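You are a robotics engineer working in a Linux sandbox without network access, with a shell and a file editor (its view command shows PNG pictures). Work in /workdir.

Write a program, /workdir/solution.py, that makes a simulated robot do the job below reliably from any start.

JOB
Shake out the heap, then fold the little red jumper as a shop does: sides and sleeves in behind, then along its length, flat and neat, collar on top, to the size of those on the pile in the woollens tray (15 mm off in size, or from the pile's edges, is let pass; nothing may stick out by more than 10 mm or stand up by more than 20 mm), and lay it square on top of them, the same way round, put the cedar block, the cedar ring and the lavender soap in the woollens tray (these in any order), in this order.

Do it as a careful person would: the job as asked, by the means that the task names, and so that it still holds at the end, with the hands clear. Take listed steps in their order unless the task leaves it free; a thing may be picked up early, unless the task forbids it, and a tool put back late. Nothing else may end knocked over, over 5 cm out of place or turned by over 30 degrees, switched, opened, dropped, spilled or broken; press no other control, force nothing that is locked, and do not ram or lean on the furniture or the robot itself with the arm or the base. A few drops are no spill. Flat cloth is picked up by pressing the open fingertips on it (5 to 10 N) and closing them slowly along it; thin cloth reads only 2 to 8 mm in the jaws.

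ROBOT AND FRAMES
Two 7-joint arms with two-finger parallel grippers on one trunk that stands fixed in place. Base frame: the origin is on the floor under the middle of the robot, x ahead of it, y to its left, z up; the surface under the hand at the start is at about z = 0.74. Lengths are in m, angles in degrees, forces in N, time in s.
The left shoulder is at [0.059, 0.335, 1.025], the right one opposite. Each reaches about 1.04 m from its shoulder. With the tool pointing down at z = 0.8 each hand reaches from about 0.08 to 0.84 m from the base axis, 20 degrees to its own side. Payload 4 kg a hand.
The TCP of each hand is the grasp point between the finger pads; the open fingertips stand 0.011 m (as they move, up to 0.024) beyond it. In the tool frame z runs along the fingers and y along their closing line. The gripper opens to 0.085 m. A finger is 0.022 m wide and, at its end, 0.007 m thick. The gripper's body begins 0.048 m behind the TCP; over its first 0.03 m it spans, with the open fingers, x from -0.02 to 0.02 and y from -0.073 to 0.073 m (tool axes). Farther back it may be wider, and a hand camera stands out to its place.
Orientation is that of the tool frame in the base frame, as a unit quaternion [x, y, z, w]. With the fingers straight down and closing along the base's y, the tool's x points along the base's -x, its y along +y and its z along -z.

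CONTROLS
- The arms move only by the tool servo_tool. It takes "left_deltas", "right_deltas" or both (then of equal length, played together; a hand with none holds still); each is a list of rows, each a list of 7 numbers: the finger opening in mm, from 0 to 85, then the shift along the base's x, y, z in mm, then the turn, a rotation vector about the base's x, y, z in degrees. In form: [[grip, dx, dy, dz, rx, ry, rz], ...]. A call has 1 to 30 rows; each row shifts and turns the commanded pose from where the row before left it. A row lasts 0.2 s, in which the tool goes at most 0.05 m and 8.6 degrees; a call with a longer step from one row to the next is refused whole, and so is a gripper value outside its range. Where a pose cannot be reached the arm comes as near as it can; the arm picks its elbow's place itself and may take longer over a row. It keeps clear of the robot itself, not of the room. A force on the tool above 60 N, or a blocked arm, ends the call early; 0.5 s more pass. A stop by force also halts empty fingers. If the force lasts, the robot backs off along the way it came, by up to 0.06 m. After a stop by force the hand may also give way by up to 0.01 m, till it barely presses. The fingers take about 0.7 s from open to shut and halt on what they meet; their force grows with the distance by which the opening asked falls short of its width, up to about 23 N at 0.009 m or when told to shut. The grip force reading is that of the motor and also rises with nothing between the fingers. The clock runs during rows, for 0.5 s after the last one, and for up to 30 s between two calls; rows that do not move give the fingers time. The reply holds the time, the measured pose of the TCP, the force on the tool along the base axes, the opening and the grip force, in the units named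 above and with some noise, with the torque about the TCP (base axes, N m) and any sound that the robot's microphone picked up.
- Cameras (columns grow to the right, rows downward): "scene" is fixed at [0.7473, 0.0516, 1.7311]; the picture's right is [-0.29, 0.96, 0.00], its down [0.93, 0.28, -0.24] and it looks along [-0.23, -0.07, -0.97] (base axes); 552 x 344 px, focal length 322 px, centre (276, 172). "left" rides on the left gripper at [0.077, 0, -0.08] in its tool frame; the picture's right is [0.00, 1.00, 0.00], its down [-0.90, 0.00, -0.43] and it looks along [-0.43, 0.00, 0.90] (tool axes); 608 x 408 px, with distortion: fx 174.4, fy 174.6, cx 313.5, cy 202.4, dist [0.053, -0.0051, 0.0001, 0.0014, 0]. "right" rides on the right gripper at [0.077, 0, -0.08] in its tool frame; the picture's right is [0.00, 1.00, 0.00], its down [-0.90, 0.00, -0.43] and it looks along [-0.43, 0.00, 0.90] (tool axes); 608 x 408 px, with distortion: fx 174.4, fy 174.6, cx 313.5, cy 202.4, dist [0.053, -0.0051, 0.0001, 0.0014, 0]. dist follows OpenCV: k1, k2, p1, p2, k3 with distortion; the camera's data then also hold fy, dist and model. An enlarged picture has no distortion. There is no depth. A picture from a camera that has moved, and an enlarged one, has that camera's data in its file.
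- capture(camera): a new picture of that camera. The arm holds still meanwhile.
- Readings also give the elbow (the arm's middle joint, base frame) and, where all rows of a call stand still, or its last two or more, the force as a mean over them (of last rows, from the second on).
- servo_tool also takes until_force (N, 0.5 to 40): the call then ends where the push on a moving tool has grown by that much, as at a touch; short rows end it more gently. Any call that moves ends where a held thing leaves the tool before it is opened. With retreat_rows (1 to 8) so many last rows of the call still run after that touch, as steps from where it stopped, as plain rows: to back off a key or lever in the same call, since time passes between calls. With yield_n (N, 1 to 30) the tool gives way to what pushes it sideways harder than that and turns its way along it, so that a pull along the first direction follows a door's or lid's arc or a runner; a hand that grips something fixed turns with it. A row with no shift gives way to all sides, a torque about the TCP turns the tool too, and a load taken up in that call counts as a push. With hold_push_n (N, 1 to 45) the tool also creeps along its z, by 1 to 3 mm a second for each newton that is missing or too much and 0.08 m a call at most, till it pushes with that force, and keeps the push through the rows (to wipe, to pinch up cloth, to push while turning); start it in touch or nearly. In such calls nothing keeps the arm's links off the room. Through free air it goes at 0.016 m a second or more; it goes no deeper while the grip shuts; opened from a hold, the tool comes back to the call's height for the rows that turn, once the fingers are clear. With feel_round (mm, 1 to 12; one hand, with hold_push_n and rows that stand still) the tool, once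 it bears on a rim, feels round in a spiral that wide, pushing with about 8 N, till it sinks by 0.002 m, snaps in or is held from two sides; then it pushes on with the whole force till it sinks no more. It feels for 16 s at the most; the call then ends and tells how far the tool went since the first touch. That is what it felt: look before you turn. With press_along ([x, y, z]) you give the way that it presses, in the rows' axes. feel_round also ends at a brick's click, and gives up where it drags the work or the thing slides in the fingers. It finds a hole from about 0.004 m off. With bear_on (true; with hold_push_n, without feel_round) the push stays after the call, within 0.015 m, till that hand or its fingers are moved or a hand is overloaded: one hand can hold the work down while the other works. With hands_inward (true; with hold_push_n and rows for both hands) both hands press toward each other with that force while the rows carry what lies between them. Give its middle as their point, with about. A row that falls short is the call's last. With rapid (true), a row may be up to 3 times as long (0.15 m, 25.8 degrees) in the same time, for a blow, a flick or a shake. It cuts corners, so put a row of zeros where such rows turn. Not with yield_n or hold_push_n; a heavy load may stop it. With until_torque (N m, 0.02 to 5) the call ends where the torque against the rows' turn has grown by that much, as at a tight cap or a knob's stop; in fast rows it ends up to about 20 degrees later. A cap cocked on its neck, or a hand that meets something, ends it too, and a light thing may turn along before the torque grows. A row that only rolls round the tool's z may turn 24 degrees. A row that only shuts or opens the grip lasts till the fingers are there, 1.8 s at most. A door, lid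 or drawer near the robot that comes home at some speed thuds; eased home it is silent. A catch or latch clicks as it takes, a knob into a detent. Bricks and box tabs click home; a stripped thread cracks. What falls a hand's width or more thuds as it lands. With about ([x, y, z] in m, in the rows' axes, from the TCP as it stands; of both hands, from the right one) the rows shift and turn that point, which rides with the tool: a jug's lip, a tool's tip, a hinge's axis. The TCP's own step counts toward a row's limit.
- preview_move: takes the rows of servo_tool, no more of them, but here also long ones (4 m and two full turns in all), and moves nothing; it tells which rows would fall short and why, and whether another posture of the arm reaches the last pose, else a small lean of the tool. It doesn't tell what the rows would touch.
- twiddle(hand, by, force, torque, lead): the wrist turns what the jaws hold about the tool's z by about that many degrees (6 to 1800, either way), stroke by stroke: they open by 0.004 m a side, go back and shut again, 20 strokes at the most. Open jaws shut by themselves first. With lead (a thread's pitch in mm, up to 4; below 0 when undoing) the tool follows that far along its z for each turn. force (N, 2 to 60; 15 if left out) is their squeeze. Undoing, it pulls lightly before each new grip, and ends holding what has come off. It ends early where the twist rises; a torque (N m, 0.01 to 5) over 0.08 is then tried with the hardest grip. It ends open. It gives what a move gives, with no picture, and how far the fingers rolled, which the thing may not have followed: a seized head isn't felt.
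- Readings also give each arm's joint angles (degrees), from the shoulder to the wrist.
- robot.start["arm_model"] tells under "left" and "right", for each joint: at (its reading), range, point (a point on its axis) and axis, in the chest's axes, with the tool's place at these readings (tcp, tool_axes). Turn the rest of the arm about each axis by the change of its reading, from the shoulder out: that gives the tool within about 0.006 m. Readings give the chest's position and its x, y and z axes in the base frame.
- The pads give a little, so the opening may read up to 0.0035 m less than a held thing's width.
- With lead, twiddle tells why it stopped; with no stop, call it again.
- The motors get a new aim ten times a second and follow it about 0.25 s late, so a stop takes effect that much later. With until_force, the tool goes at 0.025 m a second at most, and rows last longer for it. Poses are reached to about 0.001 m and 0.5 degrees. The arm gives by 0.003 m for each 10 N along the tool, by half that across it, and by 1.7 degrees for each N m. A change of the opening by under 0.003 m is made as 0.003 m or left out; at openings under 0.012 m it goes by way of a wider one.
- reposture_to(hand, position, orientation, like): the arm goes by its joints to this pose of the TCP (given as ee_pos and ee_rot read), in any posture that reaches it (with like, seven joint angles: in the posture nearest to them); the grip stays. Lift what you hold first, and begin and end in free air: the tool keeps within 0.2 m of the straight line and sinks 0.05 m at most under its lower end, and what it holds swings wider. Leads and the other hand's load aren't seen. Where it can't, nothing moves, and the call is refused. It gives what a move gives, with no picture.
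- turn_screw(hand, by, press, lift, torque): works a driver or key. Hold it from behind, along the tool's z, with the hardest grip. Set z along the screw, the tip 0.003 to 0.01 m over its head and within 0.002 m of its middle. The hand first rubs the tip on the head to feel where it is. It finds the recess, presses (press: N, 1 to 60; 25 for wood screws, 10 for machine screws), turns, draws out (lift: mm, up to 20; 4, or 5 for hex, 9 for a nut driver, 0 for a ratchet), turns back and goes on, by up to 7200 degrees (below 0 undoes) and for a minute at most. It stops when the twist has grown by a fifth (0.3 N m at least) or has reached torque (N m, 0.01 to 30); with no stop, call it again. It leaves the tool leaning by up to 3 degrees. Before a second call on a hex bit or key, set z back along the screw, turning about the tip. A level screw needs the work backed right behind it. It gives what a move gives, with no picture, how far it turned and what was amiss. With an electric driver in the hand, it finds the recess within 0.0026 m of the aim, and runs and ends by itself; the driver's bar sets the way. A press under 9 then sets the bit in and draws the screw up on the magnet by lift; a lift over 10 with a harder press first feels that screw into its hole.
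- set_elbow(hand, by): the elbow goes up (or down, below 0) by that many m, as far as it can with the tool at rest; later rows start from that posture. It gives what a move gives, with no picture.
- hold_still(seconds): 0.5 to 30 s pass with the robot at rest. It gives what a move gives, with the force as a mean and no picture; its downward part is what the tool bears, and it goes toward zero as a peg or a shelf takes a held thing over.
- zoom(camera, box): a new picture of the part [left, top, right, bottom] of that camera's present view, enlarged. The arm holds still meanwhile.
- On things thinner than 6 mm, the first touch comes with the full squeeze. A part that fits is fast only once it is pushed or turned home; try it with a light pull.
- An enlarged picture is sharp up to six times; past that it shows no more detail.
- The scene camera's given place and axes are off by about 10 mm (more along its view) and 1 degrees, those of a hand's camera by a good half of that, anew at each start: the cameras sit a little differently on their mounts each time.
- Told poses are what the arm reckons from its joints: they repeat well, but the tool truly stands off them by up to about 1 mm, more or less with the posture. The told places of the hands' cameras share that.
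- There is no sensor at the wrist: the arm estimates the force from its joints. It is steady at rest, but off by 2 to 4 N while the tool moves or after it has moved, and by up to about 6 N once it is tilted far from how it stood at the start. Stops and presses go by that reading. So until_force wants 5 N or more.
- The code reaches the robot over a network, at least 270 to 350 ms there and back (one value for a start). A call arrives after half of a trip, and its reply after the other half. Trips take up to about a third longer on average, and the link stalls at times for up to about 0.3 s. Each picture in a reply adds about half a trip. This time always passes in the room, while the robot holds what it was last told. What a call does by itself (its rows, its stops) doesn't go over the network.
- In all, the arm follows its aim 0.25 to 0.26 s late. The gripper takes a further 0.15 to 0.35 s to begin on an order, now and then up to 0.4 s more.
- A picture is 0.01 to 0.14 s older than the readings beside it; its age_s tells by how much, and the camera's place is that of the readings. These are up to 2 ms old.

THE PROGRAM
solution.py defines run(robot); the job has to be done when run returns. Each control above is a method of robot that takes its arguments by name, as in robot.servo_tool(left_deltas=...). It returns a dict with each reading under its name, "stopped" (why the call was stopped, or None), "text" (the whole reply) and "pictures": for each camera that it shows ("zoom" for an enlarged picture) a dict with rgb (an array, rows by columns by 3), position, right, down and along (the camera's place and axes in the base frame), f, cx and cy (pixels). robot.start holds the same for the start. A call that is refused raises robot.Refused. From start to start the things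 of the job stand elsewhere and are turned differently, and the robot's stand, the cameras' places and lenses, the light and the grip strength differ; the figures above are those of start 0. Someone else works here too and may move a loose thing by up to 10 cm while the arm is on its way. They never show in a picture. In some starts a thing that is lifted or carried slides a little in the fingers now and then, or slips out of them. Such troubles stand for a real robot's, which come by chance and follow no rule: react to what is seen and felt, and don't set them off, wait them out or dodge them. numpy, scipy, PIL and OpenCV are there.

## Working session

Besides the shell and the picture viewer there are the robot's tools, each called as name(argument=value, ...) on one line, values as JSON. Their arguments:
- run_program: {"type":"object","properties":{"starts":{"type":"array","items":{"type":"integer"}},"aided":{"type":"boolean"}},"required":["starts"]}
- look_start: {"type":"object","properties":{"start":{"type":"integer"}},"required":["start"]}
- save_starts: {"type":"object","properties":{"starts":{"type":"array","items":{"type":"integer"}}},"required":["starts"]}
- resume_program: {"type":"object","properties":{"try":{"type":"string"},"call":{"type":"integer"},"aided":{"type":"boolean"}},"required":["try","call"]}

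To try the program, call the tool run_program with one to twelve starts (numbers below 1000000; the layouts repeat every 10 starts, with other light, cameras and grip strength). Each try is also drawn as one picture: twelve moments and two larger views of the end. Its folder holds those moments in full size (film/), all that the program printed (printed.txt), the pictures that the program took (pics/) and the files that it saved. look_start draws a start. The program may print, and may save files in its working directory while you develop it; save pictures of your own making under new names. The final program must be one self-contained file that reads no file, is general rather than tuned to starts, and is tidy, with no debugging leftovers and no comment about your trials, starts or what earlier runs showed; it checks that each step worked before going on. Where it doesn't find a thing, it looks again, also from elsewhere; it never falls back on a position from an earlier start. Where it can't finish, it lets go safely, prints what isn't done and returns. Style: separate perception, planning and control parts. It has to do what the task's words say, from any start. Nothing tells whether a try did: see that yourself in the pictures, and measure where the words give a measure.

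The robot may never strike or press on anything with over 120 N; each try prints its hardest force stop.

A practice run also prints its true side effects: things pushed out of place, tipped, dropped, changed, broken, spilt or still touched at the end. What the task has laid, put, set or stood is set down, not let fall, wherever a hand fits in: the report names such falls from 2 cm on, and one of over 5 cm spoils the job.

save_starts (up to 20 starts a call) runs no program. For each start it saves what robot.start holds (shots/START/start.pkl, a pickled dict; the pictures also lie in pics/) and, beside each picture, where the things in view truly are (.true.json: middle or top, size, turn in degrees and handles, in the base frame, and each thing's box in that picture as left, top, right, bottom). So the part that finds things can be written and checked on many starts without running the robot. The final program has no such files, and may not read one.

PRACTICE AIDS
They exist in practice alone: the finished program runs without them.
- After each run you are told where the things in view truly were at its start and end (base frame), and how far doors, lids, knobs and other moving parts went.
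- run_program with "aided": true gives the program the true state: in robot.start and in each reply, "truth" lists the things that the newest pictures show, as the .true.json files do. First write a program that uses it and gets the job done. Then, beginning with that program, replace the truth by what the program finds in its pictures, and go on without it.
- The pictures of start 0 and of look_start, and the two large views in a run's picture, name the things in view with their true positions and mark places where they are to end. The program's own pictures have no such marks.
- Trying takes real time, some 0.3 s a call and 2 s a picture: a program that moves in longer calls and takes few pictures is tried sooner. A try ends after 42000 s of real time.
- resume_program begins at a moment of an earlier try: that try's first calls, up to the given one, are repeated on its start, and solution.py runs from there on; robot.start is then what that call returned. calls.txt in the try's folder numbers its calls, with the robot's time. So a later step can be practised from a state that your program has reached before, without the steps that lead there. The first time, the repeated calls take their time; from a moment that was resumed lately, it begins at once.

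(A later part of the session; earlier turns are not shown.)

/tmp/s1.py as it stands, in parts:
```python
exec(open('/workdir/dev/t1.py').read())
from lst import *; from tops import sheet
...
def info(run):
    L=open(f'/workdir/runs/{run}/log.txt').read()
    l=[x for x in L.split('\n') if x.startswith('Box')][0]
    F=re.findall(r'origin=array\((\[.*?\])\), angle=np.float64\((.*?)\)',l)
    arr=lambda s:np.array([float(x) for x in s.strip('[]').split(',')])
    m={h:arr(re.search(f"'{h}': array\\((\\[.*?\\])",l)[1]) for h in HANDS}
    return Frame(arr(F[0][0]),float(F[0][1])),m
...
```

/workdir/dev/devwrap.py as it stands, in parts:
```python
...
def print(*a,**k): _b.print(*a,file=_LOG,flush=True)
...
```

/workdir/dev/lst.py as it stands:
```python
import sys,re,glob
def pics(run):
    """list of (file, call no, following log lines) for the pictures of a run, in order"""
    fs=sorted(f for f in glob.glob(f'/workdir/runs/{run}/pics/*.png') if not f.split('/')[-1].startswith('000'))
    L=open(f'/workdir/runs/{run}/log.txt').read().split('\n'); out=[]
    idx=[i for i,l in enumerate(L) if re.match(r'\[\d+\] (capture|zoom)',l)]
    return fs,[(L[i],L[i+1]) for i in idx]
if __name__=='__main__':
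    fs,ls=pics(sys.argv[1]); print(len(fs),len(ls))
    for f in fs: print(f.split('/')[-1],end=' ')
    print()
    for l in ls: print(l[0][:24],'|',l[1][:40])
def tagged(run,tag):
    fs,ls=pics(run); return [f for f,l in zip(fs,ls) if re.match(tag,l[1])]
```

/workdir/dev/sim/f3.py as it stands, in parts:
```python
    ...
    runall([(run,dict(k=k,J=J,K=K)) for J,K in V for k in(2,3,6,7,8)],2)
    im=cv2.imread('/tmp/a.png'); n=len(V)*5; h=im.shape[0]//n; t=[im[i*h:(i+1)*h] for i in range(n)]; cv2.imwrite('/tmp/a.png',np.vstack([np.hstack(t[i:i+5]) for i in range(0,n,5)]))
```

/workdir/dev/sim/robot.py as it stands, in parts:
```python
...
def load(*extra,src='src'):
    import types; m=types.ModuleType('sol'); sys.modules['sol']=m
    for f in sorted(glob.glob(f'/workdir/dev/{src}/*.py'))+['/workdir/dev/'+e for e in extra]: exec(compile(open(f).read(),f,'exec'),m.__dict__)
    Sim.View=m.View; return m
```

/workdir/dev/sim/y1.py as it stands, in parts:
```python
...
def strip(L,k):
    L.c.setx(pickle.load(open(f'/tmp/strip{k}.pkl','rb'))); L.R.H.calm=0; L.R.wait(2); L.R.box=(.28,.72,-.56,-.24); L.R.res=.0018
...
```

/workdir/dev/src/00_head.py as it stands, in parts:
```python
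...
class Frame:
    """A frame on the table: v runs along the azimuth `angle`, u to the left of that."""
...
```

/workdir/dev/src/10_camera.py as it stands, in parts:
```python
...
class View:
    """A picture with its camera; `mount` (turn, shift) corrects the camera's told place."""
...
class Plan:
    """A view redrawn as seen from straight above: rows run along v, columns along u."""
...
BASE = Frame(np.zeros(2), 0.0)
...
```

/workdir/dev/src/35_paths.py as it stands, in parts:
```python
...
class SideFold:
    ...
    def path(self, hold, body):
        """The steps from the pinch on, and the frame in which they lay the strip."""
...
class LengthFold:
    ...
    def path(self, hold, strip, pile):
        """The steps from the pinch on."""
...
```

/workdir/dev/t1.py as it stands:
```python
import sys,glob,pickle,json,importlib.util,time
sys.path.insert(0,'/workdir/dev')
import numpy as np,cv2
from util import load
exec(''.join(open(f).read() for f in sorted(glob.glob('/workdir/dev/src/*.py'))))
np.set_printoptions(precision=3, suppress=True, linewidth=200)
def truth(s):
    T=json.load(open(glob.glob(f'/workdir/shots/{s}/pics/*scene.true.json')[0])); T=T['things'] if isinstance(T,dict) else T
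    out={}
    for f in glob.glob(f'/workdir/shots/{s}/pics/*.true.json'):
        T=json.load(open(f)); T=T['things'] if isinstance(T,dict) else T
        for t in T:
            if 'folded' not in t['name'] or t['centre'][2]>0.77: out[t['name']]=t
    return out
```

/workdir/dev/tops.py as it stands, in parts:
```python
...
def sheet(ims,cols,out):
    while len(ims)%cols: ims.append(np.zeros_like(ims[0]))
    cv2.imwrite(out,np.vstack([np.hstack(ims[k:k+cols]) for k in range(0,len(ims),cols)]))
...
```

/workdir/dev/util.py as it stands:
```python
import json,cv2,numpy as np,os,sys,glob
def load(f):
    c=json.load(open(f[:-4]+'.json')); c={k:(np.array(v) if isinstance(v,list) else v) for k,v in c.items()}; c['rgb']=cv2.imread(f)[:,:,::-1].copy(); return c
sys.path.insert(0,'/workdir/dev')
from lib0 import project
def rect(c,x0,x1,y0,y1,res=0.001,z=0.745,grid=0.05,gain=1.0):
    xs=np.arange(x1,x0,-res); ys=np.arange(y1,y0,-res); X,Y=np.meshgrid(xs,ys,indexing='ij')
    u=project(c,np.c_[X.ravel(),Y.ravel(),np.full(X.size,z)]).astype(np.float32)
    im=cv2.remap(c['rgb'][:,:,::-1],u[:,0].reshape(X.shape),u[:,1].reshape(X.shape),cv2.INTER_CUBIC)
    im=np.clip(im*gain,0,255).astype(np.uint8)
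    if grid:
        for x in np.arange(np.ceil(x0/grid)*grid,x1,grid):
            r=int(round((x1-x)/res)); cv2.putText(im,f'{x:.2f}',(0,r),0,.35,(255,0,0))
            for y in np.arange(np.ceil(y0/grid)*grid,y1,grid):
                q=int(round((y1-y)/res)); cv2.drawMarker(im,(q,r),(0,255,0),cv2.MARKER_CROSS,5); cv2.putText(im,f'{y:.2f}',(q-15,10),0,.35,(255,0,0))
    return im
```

```bash
cd /workdir/runs; for k in 0 1 2 3 4 5 6 7 8 9 10 11; do echo "=== $k"; python3 - $k <<'E'
import sys,re
L=open(f'/workdir/runs/015_start{sys.argv[1]}/log.txt').read().split('\n')
last=''
for i,l in enumerate(L):
    l=l.replace('np.float64','').replace(', ',',').replace("'",'')
    if l.startswith('ROUND'): print(l)
    elif l.startswith('strip'):
        s=l[l.index('{'):]; a=re.search(r'angle=\((.*?)\)',l)[1]
        if last!='strip': print(' strip',round(float(a)),s[:260])
        last='strip'
    elif l.startswith('packet'):
        s=l[l.index('{'):l.index('faults')]; t=re.search(r'top_z: ([\d.]+)',l); print('  pk',s,t and t[1]); last='p'
E
done
```

```text
=== 0
ROUND 0 J {} K {} P 0
 strip 60 {sides: [[74,78,82,84,84,88],[80,81,81,82,85,91]],chest: [85,85],neck: [-8,350],ext: [-92,87,-1,361],ang: (-2.9)} []
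  pk {edges: [-86,82,-93,82],ext: [-89,86,-94,86],size: [168,175],ang: (-9.1),n: 23831,h: [32,42,74,74],bulge: [44,81], 0.843
  pk {edges: [-87,84,-95,81],ext: [-87,86,-96,85],size: [171,176],ang: (-10.1),n: 24095,h: [29,38,74,74],bulge: [33,79], 0.837
  pk {edges: [-86,84,-95,81],ext: [-86,86,-96,86],size: [170,176],ang: (-10.6),n: 24068,h: [30,39,66,74],bulge: [40,83], 0.837
  pk {edges: [-87,84,-95,81],ext: [-87,86,-96,87],size: [170,176],ang: (-10.4),n: 24021,h: [29,38,74,74],bulge: [36,81], 0.837
  pk {edges: [-87,84,-95,81],ext: [-87,85,-96,86],size: [171,176],ang: (-10.5),n: 24216,h: [30,39,74,74],bulge: [43,80], 0.837
ROUND 1 J {shoulder: (0.094,0.318),hem: (0.08,0.02),side_turn: (0.204,0.164),sleeve_turn: 0.39} K {top: 0.154,ridge: -0.051} P 1
 strip -21 {sides: [[87,89,89,91,90,96],[84,87,91,91,90,91]],chest: [90,91],neck: [2,352],ext: [-92,99,-5,363],ang: (-1.5)} []
  pk {edges: [-96,92,-92,94],ext: [-96,99,-92,91],size: [188,186],ang: (9.2),n: 29480,h: [23,39,74,74],bulge: [34,-73], 0.838
  pk {edges: [-95,94,-95,94],ext: [-96,99,-94,91],size: [188,189],ang: (9.2),n: 29551,h: [22,35,74,74],bulge: [15,-73], 0.834
  pk {edges: [-95,94,-94,94],ext: [-96,99,-94,92],size: [190,188],ang: (9.3),n: 28551,h: [24,38,74,74],bulge: [33,-80], 0.833
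  pk {edges: [-95,94,-95,94],ext: [-95,100,-94,91],size: [190,189],ang: (9.2),n: 29478,h: [22,36,74,74],bulge: [33,-74], 0.833
  pk {edges: [-95,94,-94,94],ext: [-96,99,-94,91],size: [190,188],ang: (9.4),n: 29546,h: [23,36,74,74],bulge: [-9,87], 0.833
  pk {edges: [-95,94,-94,96],ext: [-96,99,-94,92],size: [189,190],ang: (-5.5),n: 29246,h: [24,38,74,74],bulge: [48,87], 0.833
  pk {edges: [-95,107,-94,96],ext: [-96,124,-93,92],size: [202,190],ang: (-5.4),n: 31078,h: [25,38,74,74],bulge: [55,81], 0.833
=== 1
ROUND 0 J {shoulder: (0.094,0.318),hem: (0.08,0.02),side_turn: (0.204,0.164),sleeve_turn: 0.39} K {top: 0.154,ridge: -0.051} P 0
 strip 58 {sides: [[86,88,89,88,89,93],[90,88,87,89,88,95]],chest: [90,90],neck: [4,347],ext: [-96,92,-10,358],ang: (0.9)} []
  pk {edges: [-94,88,-94,85],ext: [-94,90,-96,85],size: [182,179],ang: (-5.3),n: 26705,h: [28,37,74,74],bulge: [41,76], 0.84
  pk {edges: [-94,90,-95,85],ext: [-95,90,-97,83],size: [184,180],ang: (-6.0),n: 27162,h: [25,32,73,74],bulge: [30,76], 0.835
  pk {edges: [-94,90,-96,84],ext: [-95,90,-97,83],size: [184,180],ang: (-6.0),n: 27187,h: [25,34,73,74],bulge: [41,81], 0.835
  pk {edges: [-96,90,-96,85],ext: [-96,90,-97,85],size: [185,181],ang: (-4.9),n: 27160,h: [25,33,72,74],bulge: [54,78], 0.835
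  pk {edges: [-95,90,-96,84],ext: [-96,90,-97,83],size: [184,180],ang: (-5.9),n: 27307,h: [26,33,74,74],bulge: [9,78], 0.835
ROUND 1 J {hem: (0.072,0.02),side_turn: (0.199,0.148),sleeve_shift: 0.045} K {inset: 0.03} P 1
 strip 58 {sides: [[76,80,84,85,85,88],[82,81,82,84,84,89]],chest: [86,85],neck: [7,350],ext: [-93,87,-9,365],ang: (5.9)} []
  pk {edges: [-91,84,-93,87],ext: [-94,87,-94,86],size: [175,180],ang: (2.8),n: 26619,h: [25,38,74,74],bulge: [30,79], 0.843
  pk {edges: [-90,84,-95,87],ext: [-96,87,-96,85],size: [174,182],ang: (2.3),n: 26704,h: [24,33,74,74],bulge: [44,76], 0.836
  pk {edges: [-90,84,-95,87],ext: [-96,86,-96,86],size: [174,182],ang: (2.4),n: 26738,h: [23,32,73,74],bulge: [44,80], 0.836
  pk {edges: [-90,84,-95,86],ext: [-96,86,-96,85],size: [174,181],ang: (2.5),n: 26768,h: [22,31,73,74],bulge: [8,79], 0.836
  pk {edges: [-90,84,-95,86],ext: [-96,86,-96,86],size: [174,181],ang: (2.5),n: 26808,h: [22,30,74,74],bulge: [-27,79], 0.836
  pk {edges: [-90,84,-95,87],ext: [-96,86,-96,86],size: [174,182],ang: (2.2),n: 26744,h: [24,34,74,74],bulge: [1,80], 0.836
  pk {edges: [-90,87,-95,87],ext: [-96,121,-96,86],size: [176,182],ang: (-2.1),n: 28908,h: [23,31,74,74],bulge: [1,80], 0.836
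=== 2
ROUND 0 J {hem: (0.072,0.02),side_turn: (0.199,0.148),sleeve_shift: 0.045} K {inset: 0.03} P 1
 strip -20 {sides: [[82,83,81,84,82,85],[76,81,84,85,82,82]],chest: [83,83],neck: [0,352],ext: [-84,86,-3,363],ang: (-2.0)} []
  pk {edges: [-43,114,-119,55],ext: [-52,122,-119,59],size: [158,174],ang: (5.5),n: 20781,h: [24,39,44,45],bulge: [97,-77], 0.842
  pk {edges: [-44,112,-120,55],ext: [-52,121,-120,59],size: [156,175],ang: (5.3),n: 21345,h: [22,34,39,46],bulge: [92,-77], 0.836
  pk {edges: [-44,112,-120,54],ext: [-52,120,-120,59],size: [156,174],ang: (5.2),n: 21093,h: [24,34,37,50],bulge: None, 0.833
ROUND 1 J {} K {opening: 72,top: 0.155,ridge: -0.055} P 2
 strip -21 {sides: [[83,83,85,86,88,96],[75,81,86,88,89,89]],chest: [89,89],neck: [0,354],ext: [-89,95,-3,365],ang: (-1.5)} []
  pk {edges: [-90,92,-93,86],ext: [-90,94,-94,82],size: [182,179],ang: (5.9),n: 26897,h: [25,40,58,74],bulge: [35,70], 0.841
  pk {edges: [-90,92,-96,85],ext: [-90,94,-96,81],size: [182,181],ang: (5.2),n: 27202,h: [23,33,71,74],bulge: [-18,-85], 0.836
  pk {edges: [-90,92,-97,84],ext: [-90,93,-97,80],size: [182,181],ang: (5.5),n: 27415,h: [22,33,70,74],bulge: [-13,-78], 0.835
  pk {edges: [-90,92,-98,84],ext: [-90,94,-98,80],size: [182,182],ang: (4.9),n: 27475,h: [23,34,67,74],bulge: [-10,-86], 0.835
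  pk {edges: [-90,92,-98,83],ext: [-90,94,-98,80],size: [182,181],ang: (5.1),n: 27667,h: [23,34,69,74],bulge: [9,-84], 0.835
  pk {edges: [-90,92,-98,84],ext: [-90,94,-98,80],size: [182,182],ang: (5.4),n: 27623,h: [22,33,67,74],bulge: [8,-85], 0.835
  pk {edges: [-90,97,-98,84],ext: [-90,123,-98,80],size: [187,182],ang: (4.5),n: 29415,h: [22,33,66,74],bulge: [3,-81], 0.835
=== 3
ROUND 0 J {} K {opening: 72,top: 0.155,ridge: -0.055} P 1
ROUND 1 J {shoulder: (0.094,0.318),hem: (0.08,0.02),side_turn: (0.204,0.164),sleeve_turn: 0.39} K {} P 2
 strip 59 {sides: [[85,87,88,87,88,90],[88,88,86,88,88,91]],chest: [88,89],neck: [11,347],ext: [-92,90,-7,359],ang: (5.0)} []
  pk {edges: [-95,88,-90,91],ext: [-95,89,-90,91],size: [182,181],ang: (0.9),n: 27950,h: [25,37,42,74],bulge: [50,84], 0.839
  pk {edges: [-94,88,-93,90],ext: [-95,91,-93,89],size: [182,183],ang: (2.1),n: 28170,h: [23,33,73,74],bulge: [28,-79], 0.834
  pk {edges: [-94,88,-94,91],ext: [-95,91,-94,90],size: [182,185],ang: (1.8),n: 28123,h: [23,32,56,74],bulge: [20,-76], 0.835
  pk {edges: [-94,88,-94,90],ext: [-95,91,-95,89],size: [182,184],ang: (1.9),n: 28175,h: [24,32,71,74],bulge: [6,-80], 0.835
  pk {edges: [-94,88,-96,89],ext: [-95,90,-97,89],size: [182,185],ang: (0.8),n: 28215,h: [23,32,46,74],bulge: [41,78], 0.836
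  pk {edges: [-94,88,-96,89],ext: [-96,90,-97,89],size: [182,185],ang: (0.9),n: 28249,h: [23,31,38,74],bulge: None, 0.836
  pk {edges: [-94,88,-96,91],ext: [-96,123,-97,89],size: [182,187],ang: (-1.9),n: 29384,h: [23,31,57,74],bulge: [34,69], 0.836
=== 4
ROUND 0 J {shoulder: (0.094,0.318),hem: (0.08,0.02),side_turn: (0.204,0.164),sleeve_turn: 0.39} K {} P 2
ROUND 1 J {hem: (0.072,0.02),side_turn: (0.199,0.148),sleeve_shift: 0.045} K {top: 0.154,ridge: -0.051} P 3
 strip 58 {sides: [[75,80,83,83,83,85],[83,83,80,83,82,87]],chest: [83,82],neck: [2,349],ext: [-90,84,-6,361],ang: (2.6)} []
  pk {edges: [-90,82,-94,87],ext: [-91,82,-93,88],size: [172,181],ang: (-7.4),n: 26478,h: [27,44,74,74],bulge: [63,82], 0.85
  pk {edges: [-89,83,-98,85],ext: [-90,83,-98,87],size: [172,183],ang: (-8.3),n: 25800,h: [27,39,74,74],bulge: [46,82], 0.839
  pk {edges: [-89,83,-97,85],ext: [-90,83,-98,88],size: [172,182],ang: (-8.4),n: 25790,h: [24,36,74,74],bulge: [45,81], 0.839
  pk {edges: [-90,83,-96,86],ext: [-90,83,-97,88],size: [172,182],ang: (-8.8),n: 25778,h: [26,38,74,74],bulge: [28,77], 0.839
  pk {edges: [-89,84,-97,86],ext: [-90,84,-97,88],size: [173,183],ang: (-8.2),n: 25667,h: [27,40,74,74],bulge: [65,82], 0.839
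  pk {edges: [-90,83,-97,86],ext: [-91,83,-97,88],size: [173,183],ang: (-8.4),n: 25854,h: [25,37,74,74],bulge: [61,82], 0.839
  pk {edges: [-90,84,-97,85],ext: [-90,84,-98,87],size: [174,182],ang: (-8.4),n: 26291,h: [25,37,74,74],bulge: [39,78], 0.839
=== 5
ROUND 0 J {hem: (0.072,0.02),side_turn: (0.199,0.148),sleeve_shift: 0.045} K {top: 0.154,ridge: -0.051} P 2
 strip -20 {sides: [[82,82,82,82,83,89],[72,79,85,87,84,83]],chest: [85,84],neck: [-1,350],ext: [-86,90,-5,361],ang: (-0.8)} []
  pk {edges: [-86,84,-93,90],ext: [-86,88,-92,89],size: [170,183],ang: (11.0),n: 25669,h: [22,36,74,74],bulge: [-6,-76], 0.837
  pk {edges: [-87,83,-95,89],ext: [-87,89,-95,88],size: [170,184],ang: (12.0),n: 26639,h: [20,31,65,74],bulge: [2,-77], 0.833
  pk {edges: [-87,84,-97,89],ext: [-87,89,-97,88],size: [170,186],ang: (11.8),n: 26521,h: [20,31,60,74],bulge: [3,-79], 0.832
  pk {edges: [-87,84,-97,88],ext: [-87,89,-97,88],size: [170,185],ang: (12.0),n: 26383,h: [18,29,56,74],bulge: [28,-81], 0.832
  pk {edges: [-86,84,-97,88],ext: [-86,89,-98,87],size: [170,185],ang: (11.9),n: 26244,h: [21,31,34,74],bulge: None, 0.831
ROUND 1 J {} K {inset: 0.03} P 3
 strip 58 {sides: [[81,82,86,85,84,86],[86,85,80,88,83,89]],chest: [85,85],neck: [6,344],ext: [-90,88,-5,358],ang: (3.7)} []
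  pk {edges: [-94,80,-91,84],ext: [-99,84,-91,85],size: [174,175],ang: (1.6),n: 26165,h: [23,34,42,74],bulge: [-32,-77], 0.842
  pk {edges: [-94,80,-95,82],ext: [-99,85,-96,83],size: [175,177],ang: (1.5),n: 26701,h: [22,30,36,74],bulge: None, 0.834
  pk {edges: [-94,80,-95,82],ext: [-99,85,-96,83],size: [174,177],ang: (1.6),n: 26653,h: [22,30,35,74],bulge: None, 0.834
  pk {edges: [-94,83,-96,82],ext: [-99,120,-97,82],size: [177,178],ang: (-1.5),n: 28738,h: [22,30,50,74],bulge: [74,-35], 0.834
=== 6
ROUND 0 J {} K {inset: 0.03} P 3
ROUND 1 J {shoulder: (0.094,0.318),hem: (0.08,0.02),side_turn: (0.204,0.164),sleeve_turn: 0.39} K {opening: 72,top: 0.155,ridge: -0.055} P 0
 strip 57 {sides: [[94,94,95,94,94,100],[92,95,95,95,95,98]],chest: [96,95],neck: [11,347],ext: [-98,99,-7,362],ang: (7.0)} ["the strips width is off"]
  pk {edges: [-104,89,-95,86],ext: [-107,90,-97,82],size: [193,181],ang: (0.7),n: 29210,h: [26,34,73,74],bulge: [-1,-82], 0.836
  pk {edges: [-104,90,-97,86],ext: [-108,91,-99,81],size: [194,183],ang: (0.6),n: 29642,h: [23,30,74,74],bulge: [7,-85], 0.834
  pk {edges: [-104,90,-98,86],ext: [-107,91,-99,81],size: [194,184],ang: (0.1),n: 29508,h: [24,32,73,74],bulge: [-2,-77], 0.834
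  pk {edges: [-104,89,-98,86],ext: [-108,91,-99,81],size: [192,184],ang: (0.5),n: 29796,h: [25,31,73,74],bulge: [-6,-76], 0.834
  pk {edges: [-105,89,-98,86],ext: [-108,90,-99,82],size: [194,184],ang: (0.5),n: 29929,h: [25,32,73,74],bulge: [37,78], 0.834
  pk {edges: [-105,88,-98,87],ext: [-109,90,-99,82],size: [194,185],ang: (0.2),n: 29529,h: [23,30,73,74],bulge: [-14,-79], 0.834
  pk {edges: [-104,92,-98,87],ext: [-108,122,-99,82],size: [196,185],ang: (-2.9),n: 30824,h: [24,31,72,74],bulge: [2,-79], 0.834
=== 7
ROUND 0 J {shoulder: (0.094,0.318),hem: (0.08,0.02),side_turn: (0.204,0.164),sleeve_turn: 0.39} K {opening: 72,top: 0.155,ridge: -0.055} P 3
 strip -21 {sides: [[83,85,84,84,89,92],[76,82,89,83,89,90]],chest: [90,90],neck: [2,348],ext: [-89,94,-3,360],ang: (-2.9)} []
ROUND 1 J {hem: (0.072,0.02),side_turn: (0.199,0.148),sleeve_shift: 0.045} K {} P 0
=== 8
ROUND 0 J {hem: (0.072,0.02),side_turn: (0.199,0.148),sleeve_shift: 0.045} K {} P 0
 strip -20 {sides: [[82,82,81,83,84,90],[73,78,83,87,86,85]],chest: [86,85],neck: [4,352],ext: [-86,94,-2,365],ang: (1.8)} []
  pk {edges: [-82,97,-103,69],ext: [-85,97,-102,71],size: [178,172],ang: (1.8),n: 24443,h: [23,41,73,74],bulge: [-19,-84], 0.844
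  pk {edges: [-86,96,-106,69],ext: [-86,97,-106,71],size: [181,175],ang: (2.9),n: 24319,h: [22,37,67,74],bulge: [15,-88], 0.837
  pk {edges: [-85,96,-107,70],ext: [-85,98,-108,72],size: [180,177],ang: (5.1),n: 24309,h: [22,35,50,74],bulge: [48,-94], 0.838
  pk {edges: [-84,98,-107,68],ext: [-85,99,-109,70],size: [181,175],ang: (4.1),n: 24337,h: [22,35,50,74],bulge: [36,-100], 0.837
  pk {edges: [-82,98,-108,68],ext: [-85,99,-108,69],size: [180,176],ang: (5.2),n: 24349,h: [23,36,56,74],bulge: [45,-97], 0.835
ROUND 1 J {} K {top: 0.154,ridge: -0.051} P 1
 strip 58 {sides: [[81,85,88,89,88,95],[85,87,85,88,90,91]],chest: [87,90],neck: [7,347],ext: [-92,95,-6,357],ang: (1.8)} []
  pk {edges: [-96,88,-93,91],ext: [-100,94,-94,87],size: [185,184],ang: (-7.3),n: 29728,h: [25,36,73,74],bulge: [-7,-75], 0.836
  pk {edges: [-98,90,-95,92],ext: [-100,94,-95,88],size: [188,187],ang: (-6.8),n: 30080,h: [23,31,73,74],bulge: [10,82], 0.831
  pk {edges: [-98,89,-96,91],ext: [-100,94,-96,88],size: [187,187],ang: (-6.8),n: 29955,h: [24,32,73,74],bulge: [6,-81], 0.831
  pk {edges: [-98,88,-95,92],ext: [-100,94,-95,88],size: [186,187],ang: (-6.5),n: 29979,h: [23,31,71,74],bulge: [11,81], 0.831
  pk {edges: [-98,90,-96,92],ext: [-100,94,-96,88],size: [188,188],ang: (6.5),n: 30014,h: [23,32,73,74],bulge: [16,-82], 0.831
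  pk {edges: [-98,90,-95,92],ext: [-100,95,-96,88],size: [188,187],ang: (-6.5),n: 29950,h: [23,32,69,74],bulge: [11,-78], 0.831
  pk {edges: [-98,105,-96,92],ext: [-100,121,-96,87],size: [203,188],ang: (4.7),n: 31460,h: [23,32,72,74],bulge: [5,-83], 0.831
=== 9
ROUND 0 J {} K {top: 0.154,ridge: -0.051} P 0
 strip 58 {sides: [[83,85,86,85,87,91],[88,86,83,85,86,92]],chest: [88,88],neck: [9,345],ext: [-93,92,-6,358],ang: (4.4)} []
  pk {edges: [-92,90,-94,86],ext: [-92,95,-94,84],size: [182,180],ang: (-0.7),n: 27344,h: [26,40,73,74],bulge: [12,76], 0.839
  pk {edges: [-92,90,-94,87],ext: [-92,95,-96,85],size: [182,181],ang: (-0.9),n: 27668,h: [24,33,68,74],bulge: [40,71], 0.835
  pk {edges: [-91,90,-95,86],ext: [-92,94,-97,84],size: [181,181],ang: (-0.9),n: 27657,h: [24,34,71,74],bulge: [47,73], 0.835
  pk {edges: [-91,90,-95,87],ext: [-92,94,-96,84],size: [181,182],ang: (-0.8),n: 27703,h: [24,33,69,74],bulge: [44,69], 0.835
  pk {edges: [-91,90,-95,87],ext: [-92,94,-96,84],size: [181,182],ang: (-0.8),n: 27633,h: [24,33,68,74],bulge: [54,82], 0.835
ROUND 1 J {shoulder: (0.094,0.318),hem: (0.08,0.02),side_turn: (0.204,0.164),sleeve_turn: 0.39} K {inset: 0.03} P 1
=== 10
ROUND 0 J {shoulder: (0.094,0.318),hem: (0.08,0.02),side_turn: (0.204,0.164),sleeve_turn: 0.39} K {inset: 0.03} P 1
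 strip 57 {sides: [[105,92,83,85,88,93],[91,85,85,94,86,91]],chest: [90,88],neck: [3,342],ext: [-102,103,-2,356],ang: (2.7)} [something sticks out of the strip]
  pk {edges: [-120,62,-117,52],ext: [-137,68,-119,57],size: [182,169],ang: (-14.4),n: 22729,h: [19,36,47,74],bulge: [-27,-98], 0.838
  pk {edges: [-118,62,-118,52],ext: [-135,68,-120,56],size: [180,170],ang: (-13.7),n: 22833,h: [17,30,33,74],bulge: None, 0.831
ROUND 1 J {hem: (0.072,0.02),side_turn: (0.199,0.148),sleeve_shift: 0.045} K {opening: 72,top: 0.155,ridge: -0.055} P 2
 strip 59 {sides: [[75,81,84,86,86,88],[79,82,83,84,83,92]],chest: [86,85],neck: [5,341],ext: [-93,87,-7,354],ang: (5.1)} [the strip is rucked up]
  pk {edges: [-90,84,-97,83],ext: [-94,87,-97,81],size: [174,180],ang: (4.7),n: 26723,h: [27,36,65,74],bulge: [52,65], 0.84
  pk {edges: [-90,84,-99,82],ext: [-93,89,-99,79],size: [174,181],ang: (5.1),n: 26644,h: [23,31,57,74],bulge: [-19,-85], 0.836
  pk {edges: [-91,83,-100,81],ext: [-93,88,-101,79],size: [174,181],ang: (5.3),n: 26754,h: [25,33,71,74],bulge: [1,-81], 0.834
  pk {edges: [-91,83,-101,80],ext: [-93,88,-101,77],size: [174,181],ang: (4.5),n: 26590,h: [23,32,52,74],bulge: [19,61], 0.835
  pk {edges: [-91,84,-101,81],ext: [-93,88,-101,77],size: [174,182],ang: (4.4),n: 26836,h: [24,33,69,74],bulge: [-11,-82], 0.835
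  pk {edges: [-91,83,-100,81],ext: [-93,88,-101,77],size: [174,181],ang: (4.5),n: 26872,h: [22,32,67,74],bulge: [3,-86], 0.835
  pk {edges: [-90,84,-101,81],ext: [-93,122,-101,77],size: [174,182],ang: (3.7),n: 27709,h: [24,34,66,74],bulge: [7,-88], 0.835
=== 11
ROUND 0 J {hem: (0.072,0.02),side_turn: (0.199,0.148),sleeve_shift: 0.045} K {opening: 72,top: 0.155,ridge: -0.055} P 1
 strip 58 {sides: [[79,83,86,87,87,89],[84,83,84,86,87,90]],chest: [87,87],neck: [10,344],ext: [-93,89,-7,360],ang: (7.9)} [the strip is rucked up]
ROUND 1 J {} K {} P 2
```

```bash
cd /workdir/dev; cat tops.py; cat > /tmp/w0.py <<'E'
import sys; sys.path.insert(0,'/workdir/dev'); sys.path.insert(0,'/tmp')
from s1 import *
arr=lambda s:np.array([float(x) for x in s.strip('[]').split(',')])
def events(run):
    """(line no, file or None, line) of the log"""
    fs=sorted((f for f in glob.glob(f'/workdir/runs/{run}/pics/*.png') if not f.split('/')[-1].startswith('000')),key=lambda f:int(f.split('/')[-1].split('_')[0]))
    L=open(f'/workdir/runs/{run}/log.txt').read().split('\n'); out=[]; it=iter(fs)
    for i,l in enumerate(L): out.append((i+1,next(it) if re.match(r'\[\d+\] (capture|zoom)',l) else None,l))
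    return out
def frame_of(l):
    m=re.search(r'origin=array\((\[.*?\])\), angle=(?:np.float64\()?([-\d.e]+)',l); return Frame(arr(m[1]),float(m[2]))
def packets(run):
    """per round: list of (views, frame, line)"""
    G,m=info(run); R=[]; zs=[]
    for i,f,l in events(run):
        if l.startswith('ROUND'): R.append([])
        if f and 'zoom' in f: zs.append(f)
        if l.startswith('packet'): R[-1].append((zs[-2:],frame_of(l),l))
    return R,m
def show(p,g=1.3): return np.clip(p.rgb[::-1,::-1,::-1]*g,0,255).astype(np.uint8).copy()
def put(im,t,y=14): cv2.putText(im,t,(3,y),0,.45,(255,255,0),1); return im
E
cat > /tmp/w1.py <<'E'
from w0 import *
ims=[]
for k in range(12):
    R,m=packets(f'015_start{k}')
    for n,r in enumerate(R):
        if not r: continue
        fs,G,l=r[min(1,len(r)-1)]; v=View(load(fs[0]),m['left'])
        im=show(Plan(v,G,(-.135,.135),(-.135,.135),.075,.0009)); c=150
        cv2.rectangle(im,(int(c-88.5/.9),int(c-91/.9)),(int(c+88.5/.9),int(c+91/.9)),(0,255,0),1)
        ims.append(put(im,f'{k}/{n}'))
sheet(ims,5,'/tmp/a.png')
E
cd /tmp; OMP_NUM_THREADS=1 python3 w1.py
```

```text
import sys,glob,os
from util import *
# usage: tops.py OUT cols res  files...
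def top(f,res,box=(0.2,0.78,-0.72,-0.1)):
    c=load(f); im=rect(c,*box,res,0.745,0.1,1.0)
    g=im[im[:,:,2]>im[:,:,1]*1.5]
    k=min(2.5,190/max(np.percentile(g[:,2],90),1)) if len(g) else 1
    im=np.clip(im*k,0,255).astype(np.uint8)
    cv2.putText(im,f.split('/')[-3][2:]+' '+os.path.basename(f)[:3],(30,im.shape[0]-6),0,0.45,(255,0,0),1); return im
def sheet(ims,cols,out):
    while len(ims)%cols: ims.append(np.zeros_like(ims[0]))
    cv2.imwrite(out,np.vstack([np.hstack(ims[k:k+cols]) for k in range(0,len(ims),cols)]))
if __name__=='__main__':
    box=eval(os.environ.get('BOX','(0.2,0.78,-0.72,-0.1)'))
    sheet([top(f,float(sys.argv[3]),box) for f in sys.argv[4:]],int(sys.argv[2]),sys.argv[1])
```

View /tmp/a.png

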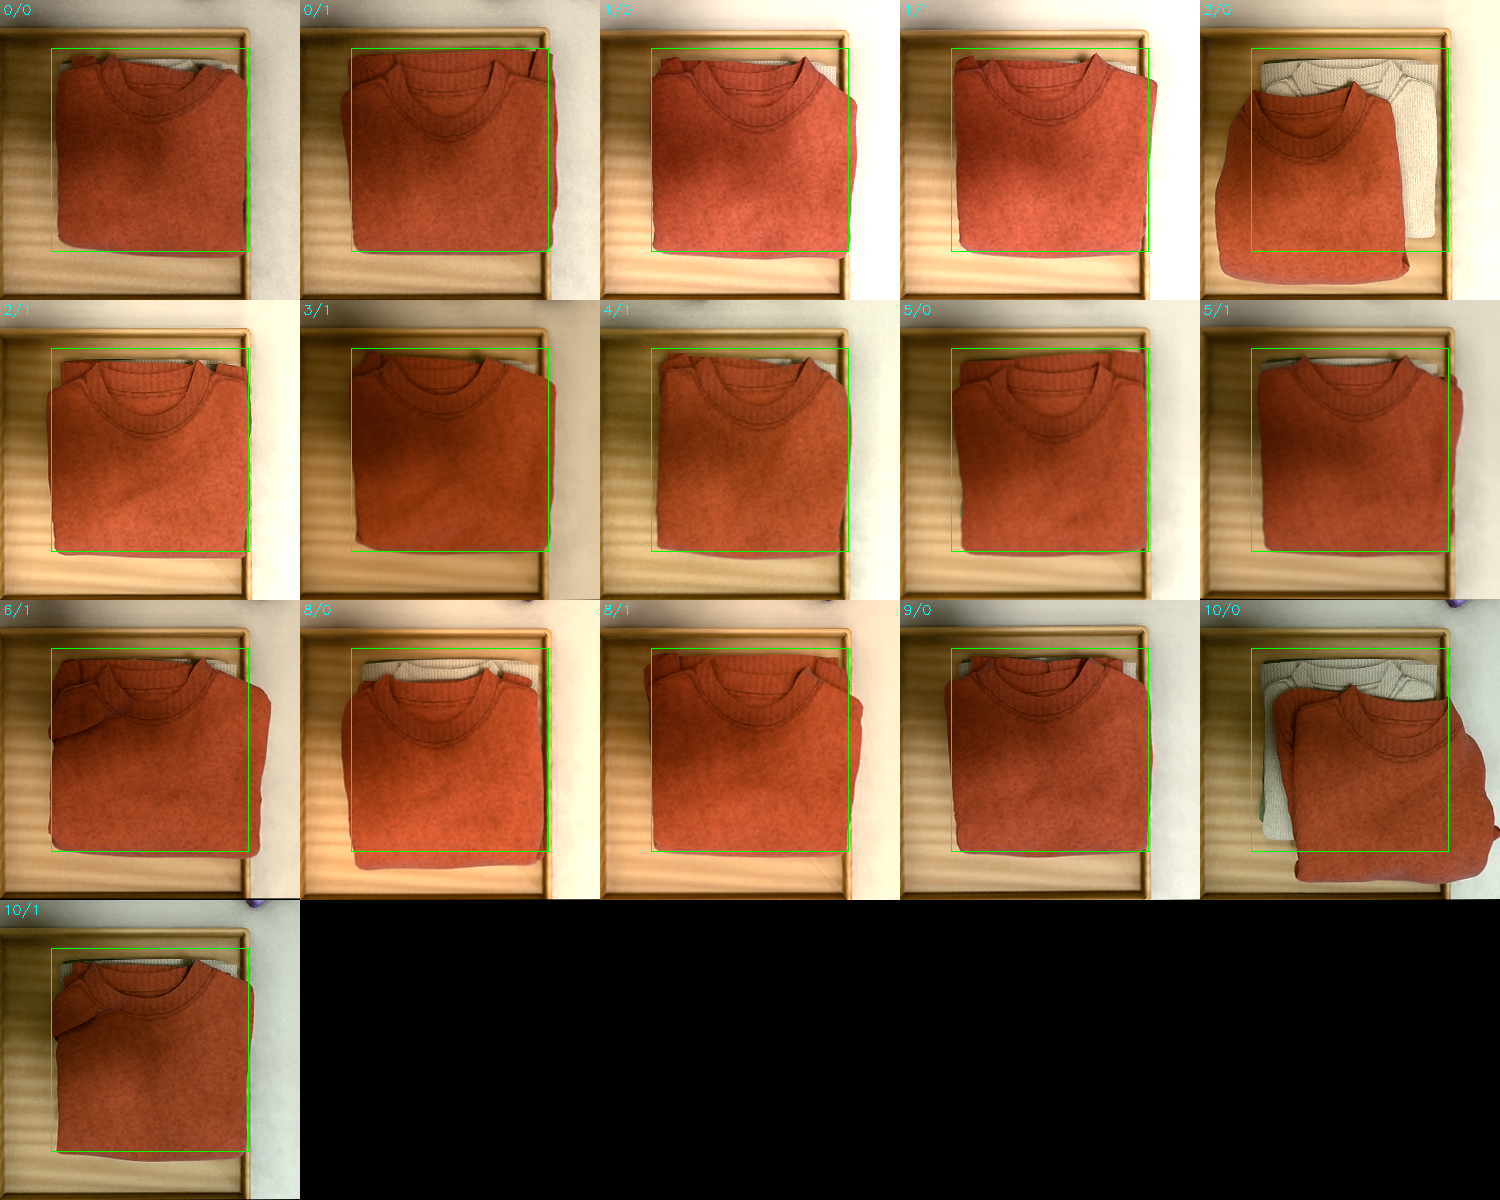

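```bash
cd /workdir/runs; cat > /tmp/lg.py <<'E'
import sys,re
L=open(f'/workdir/runs/{sys.argv[1]}/log.txt').read().split('\n')
a,b=int(sys.argv[2]),int(sys.argv[3])
for i in range(a-1,min(b,len(L))):
    l=re.sub(r' q\[.*?\]','',L[i]).replace('np.float64','').replace('array','')
    if re.match(r'\[\d+\] (zoom|repos)',l): continue
    if len(sys.argv)<5: l=re.sub(r' T \[\[.*','',l)
    print(i+1,l[:230])
E
for k in 2 10 8 1; do n=$(grep -n "^packet" 015_start$k/log.txt | head -1 | cut -d: -f1); echo == $k; python3 /tmp/lg.py 015_start$k $((n-22)) $((n-7)); done
```

```text
== 2
137 [118] servo n3r 6s t=303.3 L[0.399,0.3,1.05] w85.3 F[-1.3,0.3,1.7]
140 [121] capture right
142 strip Frame(origin=([ 0.31 , -0.251]), angle=(-20.325319702561707)) {'sides': [[82, 83, 81, 84, 82, 85], [76, 81, 84, 85, 82, 82]], 'chest': [83, 83], 'neck': [0, 352], 'ext': [-84, 86, -3, 363], 'ang': (-2.1)} []
143 [123] servo n7r 9s t=313.3 L[0.511,-0.265,0.852] w81.2 F[-0.7,-0.4,1.5] R[0.472,-0.37,0.851] w79.2 F[-0.5,1.4,0.3]
144 [124] capture left
145 [125] capture right
146 [126] servo n12 338s t=319.8 L[0.513,-0.265,0.772] w16.4 F[-0.8,-1.8,7.4] R[0.474,-0.375,0.772] w10.4 F[0.1,3.0,16.3]
147 [127] servo n12 335s t=323.3 L[0.597,-0.015,1.039] w15.6 F[2.6,-1.1,0.8] R[0.582,-0.132,1.038] w10.0 F[-1.2,2.5,-1.6]
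148 [128] servo n12 334s t=326.6 L[0.477,0.076,0.916] w15.6 F[0.1,-0.2,0.8] R[0.469,-0.043,0.916] w10.0 F[0.8,3.7,0.1]
149 [129] servo n11 281s t=330.6 L[0.387,0.081,0.978] w85.3 F[1.4,1.6,1.0] R[0.38,-0.038,0.978] w85.3 F[-1.5,1.7,-0.4]
151 [131] servo n5r 7s t=340.4 L[0.356,0.033,1.121] w85.3 F[-1.8,-0.5,-0.1]
152 [132] capture left
== 10
188 [167] servo n3r 6s t=401.9 L[0.4,0.301,1.05] w85.3 F[1.1,-0.1,0.2]
191 [170] capture right
193 strip Frame(origin=([ 0.375, -0.548]), angle=(56.99300011496204)) {'sides': [[105, 92, 83, 85, 88, 93], [91, 85, 85, 94, 86, 91]], 'chest': [90, 88], 'neck': [3, 342], 'ext': [-102, 103, -2, 355], 'ang': (2.6)} ['something sticks 
194 [172] servo n7r 10s t=409.9 L[0.425,-0.362,0.853] w79.3 F[-0.5,0.7,0.2] R[0.526,-0.426,0.851] w79.3 F[1.5,-0.8,0.3]
195 [173] capture left
196 [174] capture right
197 [175] servo n12 239s t=415.9 L[0.426,-0.362,0.773] w9.5 F[0.8,0.8,9.1] R[0.532,-0.427,0.771] w13.5 F[0.4,0.6,18.2]
198 [176] servo n13 372s t=420.2 L[0.54,-0.086,1.029] w9.2 F[-0.5,2.4,0.6] R[0.587,-0.189,1.028] w13.2 F[-0.1,-1.2,0.7]
199 [177] servo n13 349s t=424.4 L[0.534,0.106,0.961] w9.2 F[0.8,-0.2,0.3] R[0.538,-0.018,0.962] w12.7 F[0.4,0.3,-1.0]
200 [178] servo n13 343s t=429.0 L[0.383,0.101,0.977] w84.8 F[-0.2,0.3,1.0] R[0.388,-0.023,0.977] w85.3 F[2.1,-1.7,1.5]
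202 [180] servo n5r 6s t=438.8 L[0.357,0.055,1.121] w84.8 F[-0.2,1.5,-1.0]
203 [181] capture left
== 8
148 [129] servo n3r 7s t=308.7 L[0.4,0.299,1.049] w84.7 F[-0.5,0.9,-2.0]
151 [132] capture right
153 strip Frame(origin=([ 0.303, -0.253]), angle=(-19.96016306392908)) {'sides': [[82, 83, 81, 82, 84, 90], [73, 78, 83, 87, 86, 85]], 'chest': [87, 85], 'neck': [5, 352], 'ext': [-86, 94, -2, 365], 'ang': (2.0)} []
154 [134] servo n7r 9s t=319.7 L[0.506,-0.261,0.852] w80.9 F[1.1,0.3,-1.0] R[0.463,-0.38,0.851] w81.2 F[0.4,1.4,1.7]
155 [135] capture left
156 [136] capture right
157 [137] servo n12 256s t=325.5 L[0.507,-0.261,0.772] w15.9 F[-0.2,0.8,8.6] R[0.467,-0.385,0.771] w17.1 F[2.6,-0.8,17.8]
158 [138] servo n12 405s t=329.6 L[0.584,-0.036,1.034] w12.8 F[0.2,-0.8,-1.6] R[0.572,-0.167,1.033] w10.7 F[1.1,0.6,0.7]
159 [139] servo n12 336s t=333.5 L[0.504,0.072,0.938] w12.8 F[0.9,0.3,-1.9] R[0.508,-0.06,0.938] w10.7 F[0.5,1.4,0.1]
160 [140] servo n12 286s t=337.8 L[0.384,0.069,0.977] w84.7 F[-0.1,0.8,-1.5] R[0.388,-0.063,0.977] w84.7 F[0.7,1.1,1.5]
162 [142] servo n5r 7s t=346.8 L[0.357,0.016,1.12] w84.7 F[0.7,-0.1,-1.3]
163 [143] capture left
== 1
144 [128] servo n3r 7s t=304.7 L[0.4,0.3,1.049] w84.8 F[0.0,0.7,2.6]
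147 [131] capture right
149 strip Frame(origin=([ 0.379, -0.543]), angle=(58.295498903672645)) {'sides': [[86, 88, 90, 88, 90, 93], [90, 88, 87, 89, 88, 95]], 'chest': [90, 90], 'neck': [4, 348], 'ext': [-96, 92, -9, 359], 'ang': (0.7)} []
150 [133] servo n7r 10s t=312.7 L[0.424,-0.342,0.852] w80.7 F[0.2,0.4,3.5] R[0.539,-0.414,0.852] w79.1 F[1.9,-0.4,-0.7]
151 [134] capture left
152 [135] capture right
153 [136] servo n12 326s t=319.1 L[0.424,-0.344,0.773] w10.0 F[1.1,0.7,11.6] R[0.544,-0.417,0.77] w14.3 F[-1.8,-1.2,14.7]
154 [137] servo n13 296s t=322.5 L[0.565,-0.064,1.036] w9.7 F[0.9,1.2,2.4] R[0.597,-0.187,1.035] w13.5 F[1.0,-2.9,-1.3]
155 [138] servo n12 284s t=325.7 L[0.507,0.061,0.939] w9.7 F[1.0,-1.6,1.5] R[0.5,-0.081,0.94] w13.5 F[0.9,-1.1,-2.7]
156 [139] servo n12 281s t=330.0 L[0.388,0.068,0.977] w85.3 F[0.2,1.8,1.1] R[0.38,-0.074,0.978] w85.3 F[2.4,-1.8,-1.8]
158 [141] servo n5r 7s t=339.7 L[0.359,0.008,1.121] w85.3 F[0.3,1.2,2.6]
159 [142] capture left
```

```bash
cd /workdir/runs; cat > /tmp/w2.py <<'E'
from w0 import *
# usage: w2.py run a b [run a b ...]  -> top views of the zooms (all looks with ALL=1)
import os
ims=[]; A=sys.argv[1:]; step=float(os.environ.get('STEP',.0028))
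for run,a,b in zip(A[::3],A[1::3],A[2::3]):
    run=run if '_' in run else '015_start'+run
    G,m=info(run); E=events(run)
    for i,f,l in E[int(a)-1:int(b)]:
        if f and ('zoom' in f or os.environ.get('ALL')):
            h=l.split()[2]; v=View(load(f),m[h]); im=show(Plan(v,BASE,(-1.0,-.02),(.15,.87),.004,step))
            ims.append(put(im,f'{run[9:]} L{i} {h[0]} {E[i][2][:6]}'))
sheet(ims,int(os.environ.get('COLS',4)),'/tmp/a.png')
E
python3 /tmp/lg.py 015_start3 42 112;  cd /tmp; OMP_NUM_THREADS=1 python3 w2.py 3 42 112 6 42 120
```

```text
42 ROUND 0 J {} K {'opening': 72, 'top': 0.155, 'ridge': -0.055} P 1
44 [41] capture right
45 [42] servo n5r 6s t=93.1 R[0.476,-0.323,0.849] w85.2 F[2.6,-0.2,1.6]
46 [43] servo n3 42s t=94.6 R[0.476,-0.324,0.785] w85.2 F[0.7,1.6,-0.1]
47 [44] servo n1 265s t=97.4 R[0.476,-0.324,0.786] w10.8 F[0.9,2.0,1.9]
48 [45] servo n9r 286s t=100.2 R[0.46,-0.723,1.315] w9.9 F[1.8,3.8,1.5]
49 [46] servo n9r 311s t=103.8 R[0.46,-0.724,1.314] w9.9 F[1.3,3.5,0.7]
50 [47] servo n9r 248s t=107.2 R[0.459,-0.249,0.844] w9.9 F[1.4,1.4,-1.7]
51 [48] servo n9r 235s t=111.9 R[0.458,-0.195,0.921] w85.2 F[3.1,2.7,1.3]
53 [50] capture right
55 strand End(xy=([ 0.466, -0.158]), angle=90.18060693469778) End(xy=([ 0.449, -0.495]), angle=-111.28305952854947) False
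56 [52] capture right
58 strand End(xy=([ 0.466, -0.158]), angle=90.26061080516807) End(xy=([ 0.449, -0.495]), angle=-111.23108746957715) False
59 [54] servo n6r 8s t=124.5 R[0.448,-0.495,0.853] w70.5 F[1.9,1.4,-0.2]
60 [55] capture right
61 [56] servo n12 106s t=129.1 R[0.449,-0.496,0.764] w5.7 F[1.7,3.5,7.6]
62 [57] servo n8r 133s t=131.7 R[0.452,-0.82,1.353] w4.8 F[3.3,2.8,-0.3]
63 [58] servo n8r 119s t=134.5 R[0.453,-0.928,1.516] w4.8 F[2.0,6.3,2.2]
64 [59] servo n8r 152s t=137.8 R[0.455,-0.509,1.103] w4.8 F[2.4,2.1,2.0]
65 [60] servo n7r 173s t=142.0 R[0.457,-0.194,0.792] w69.9 F[1.4,1.7,1.2]
66 [61] servo n7 6s t=144.7 R[0.457,-0.194,0.922] w84.9 F[1.9,1.5,0.4]
68 [63] capture right
70 strand End(xy=([ 0.439, -0.191]), angle=92.91774181928253) End(xy=([ 0.407, -0.864]), angle=-109.95544607176313) True
71 [65] capture right
73 strand End(xy=([ 0.439, -0.191]), angle=93.01050714559314) End(xy=([ 0.407, -0.864]), angle=-109.71035517667218) True
74 [67] servo n6r 9s t=157.3 L[0.439,-0.188,0.855] w70.5 F[0.0,-1.1,0.2] R[0.407,-0.864,0.853] w69.9 F[0.5,0.7,1.4]
75 [68] capture left
76 [69] capture right
77 [70] servo n12 45s t=161.9 L[0.438,-0.189,0.762] w52.8 F[0.3,-0.3,-0.4] R[0.408,-0.865,0.761] w48.9 F[1.2,2.9,4.4]
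78      text: stopped in row 7 (right hand): the held thing left the tool; the commanded pose is now the measured one
79 [71] servo n2 326s t=167.9 L[0.438,-0.19,0.766] w7.2 F[-1.9,-0.1,4.1] R[0.408,-0.865,0.764] w4.8 F[1.2,2.9,7.2]
80 [72] servo n10r 375s t=172.3 L[0.392,-0.161,1.174] w6.9 F[0.1,-1.0,0.9] R[0.39,-0.85,1.173] w4.8 F[2.1,1.3,-1.5]
81 [73] servo n10r 282s t=176.5 L[0.281,-0.161,1.125] w6.9 F[0.4,-0.7,0.6] R[0.282,-0.853,1.123] w4.8 F[0.8,3.2,0.0]
82 [74] servo n10 180s t=179.7 L[0.62,-0.158,0.827] w6.9 F[-0.5,-0.4,0.9] R[0.616,-0.854,0.824] w4.8 F[1.0,2.4,-1.6]
83 [75] servo n9 119s t=183.6 L[0.647,-0.158,0.926] w85.2 F[0.3,0.9,1.8] R[0.644,-0.853,0.923] w85.2 F[2.7,2.0,-1.9]
84 [76] servo n5r 8s t=186.6 L[0.401,0.298,1.05] w85.2 F[0.1,0.1,0.2]
87 [79] capture right
89 strand End(xy=([ 0.649, -0.168]), angle=94.18206141502424) End(xy=([ 0.653, -0.863]), angle=-82.2196979439828) True
91 [82] capture right
93 [84] servo n8r 9s t=205.7 L[0.467,-0.379,0.862] w32.4 F[-1.2,1.2,1.7] R[0.455,-0.594,0.862] w32.1 F[-0.2,1.2,0.5]
94 [85] capture left
95 DIFFERS [ 0.467 -0.39 ]
96 [86] servo n6r 8s t=209.2 L[0.398,0.3,1.05] w32.4 F[0.5,-0.8,0.6]
99 [89] capture right
101 SETBACK Traceback (most recent call last):
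102   File "solution.py", line 1671, in fold_jumper
103     laid=s.lay_face_up(s.shake_out()); s.bare_shoulder(laid); s.see_strip(s.fold_sides(laid))
104   File "solution.py", line 1436, in lay_face_up
105     hem = self.take(partial(self.see_hem, laid), hem_pinches)
106   File "solution.py", line 1354, in take
107     seen = look()
108   File "solution.py", line 1313, in see_hem
109     raise Setback("the hem doesn't show")
110 <run_path>.Setback: the hem doesn't show
111 
112 [91] servo n8 8s t=221.9 L[0.4,0.3,1.18] w85.2 F[0.1,1.0,0.5] R[0.611,-0.502,1.25] w84.9 F[0.7,0.9,1.2]
```

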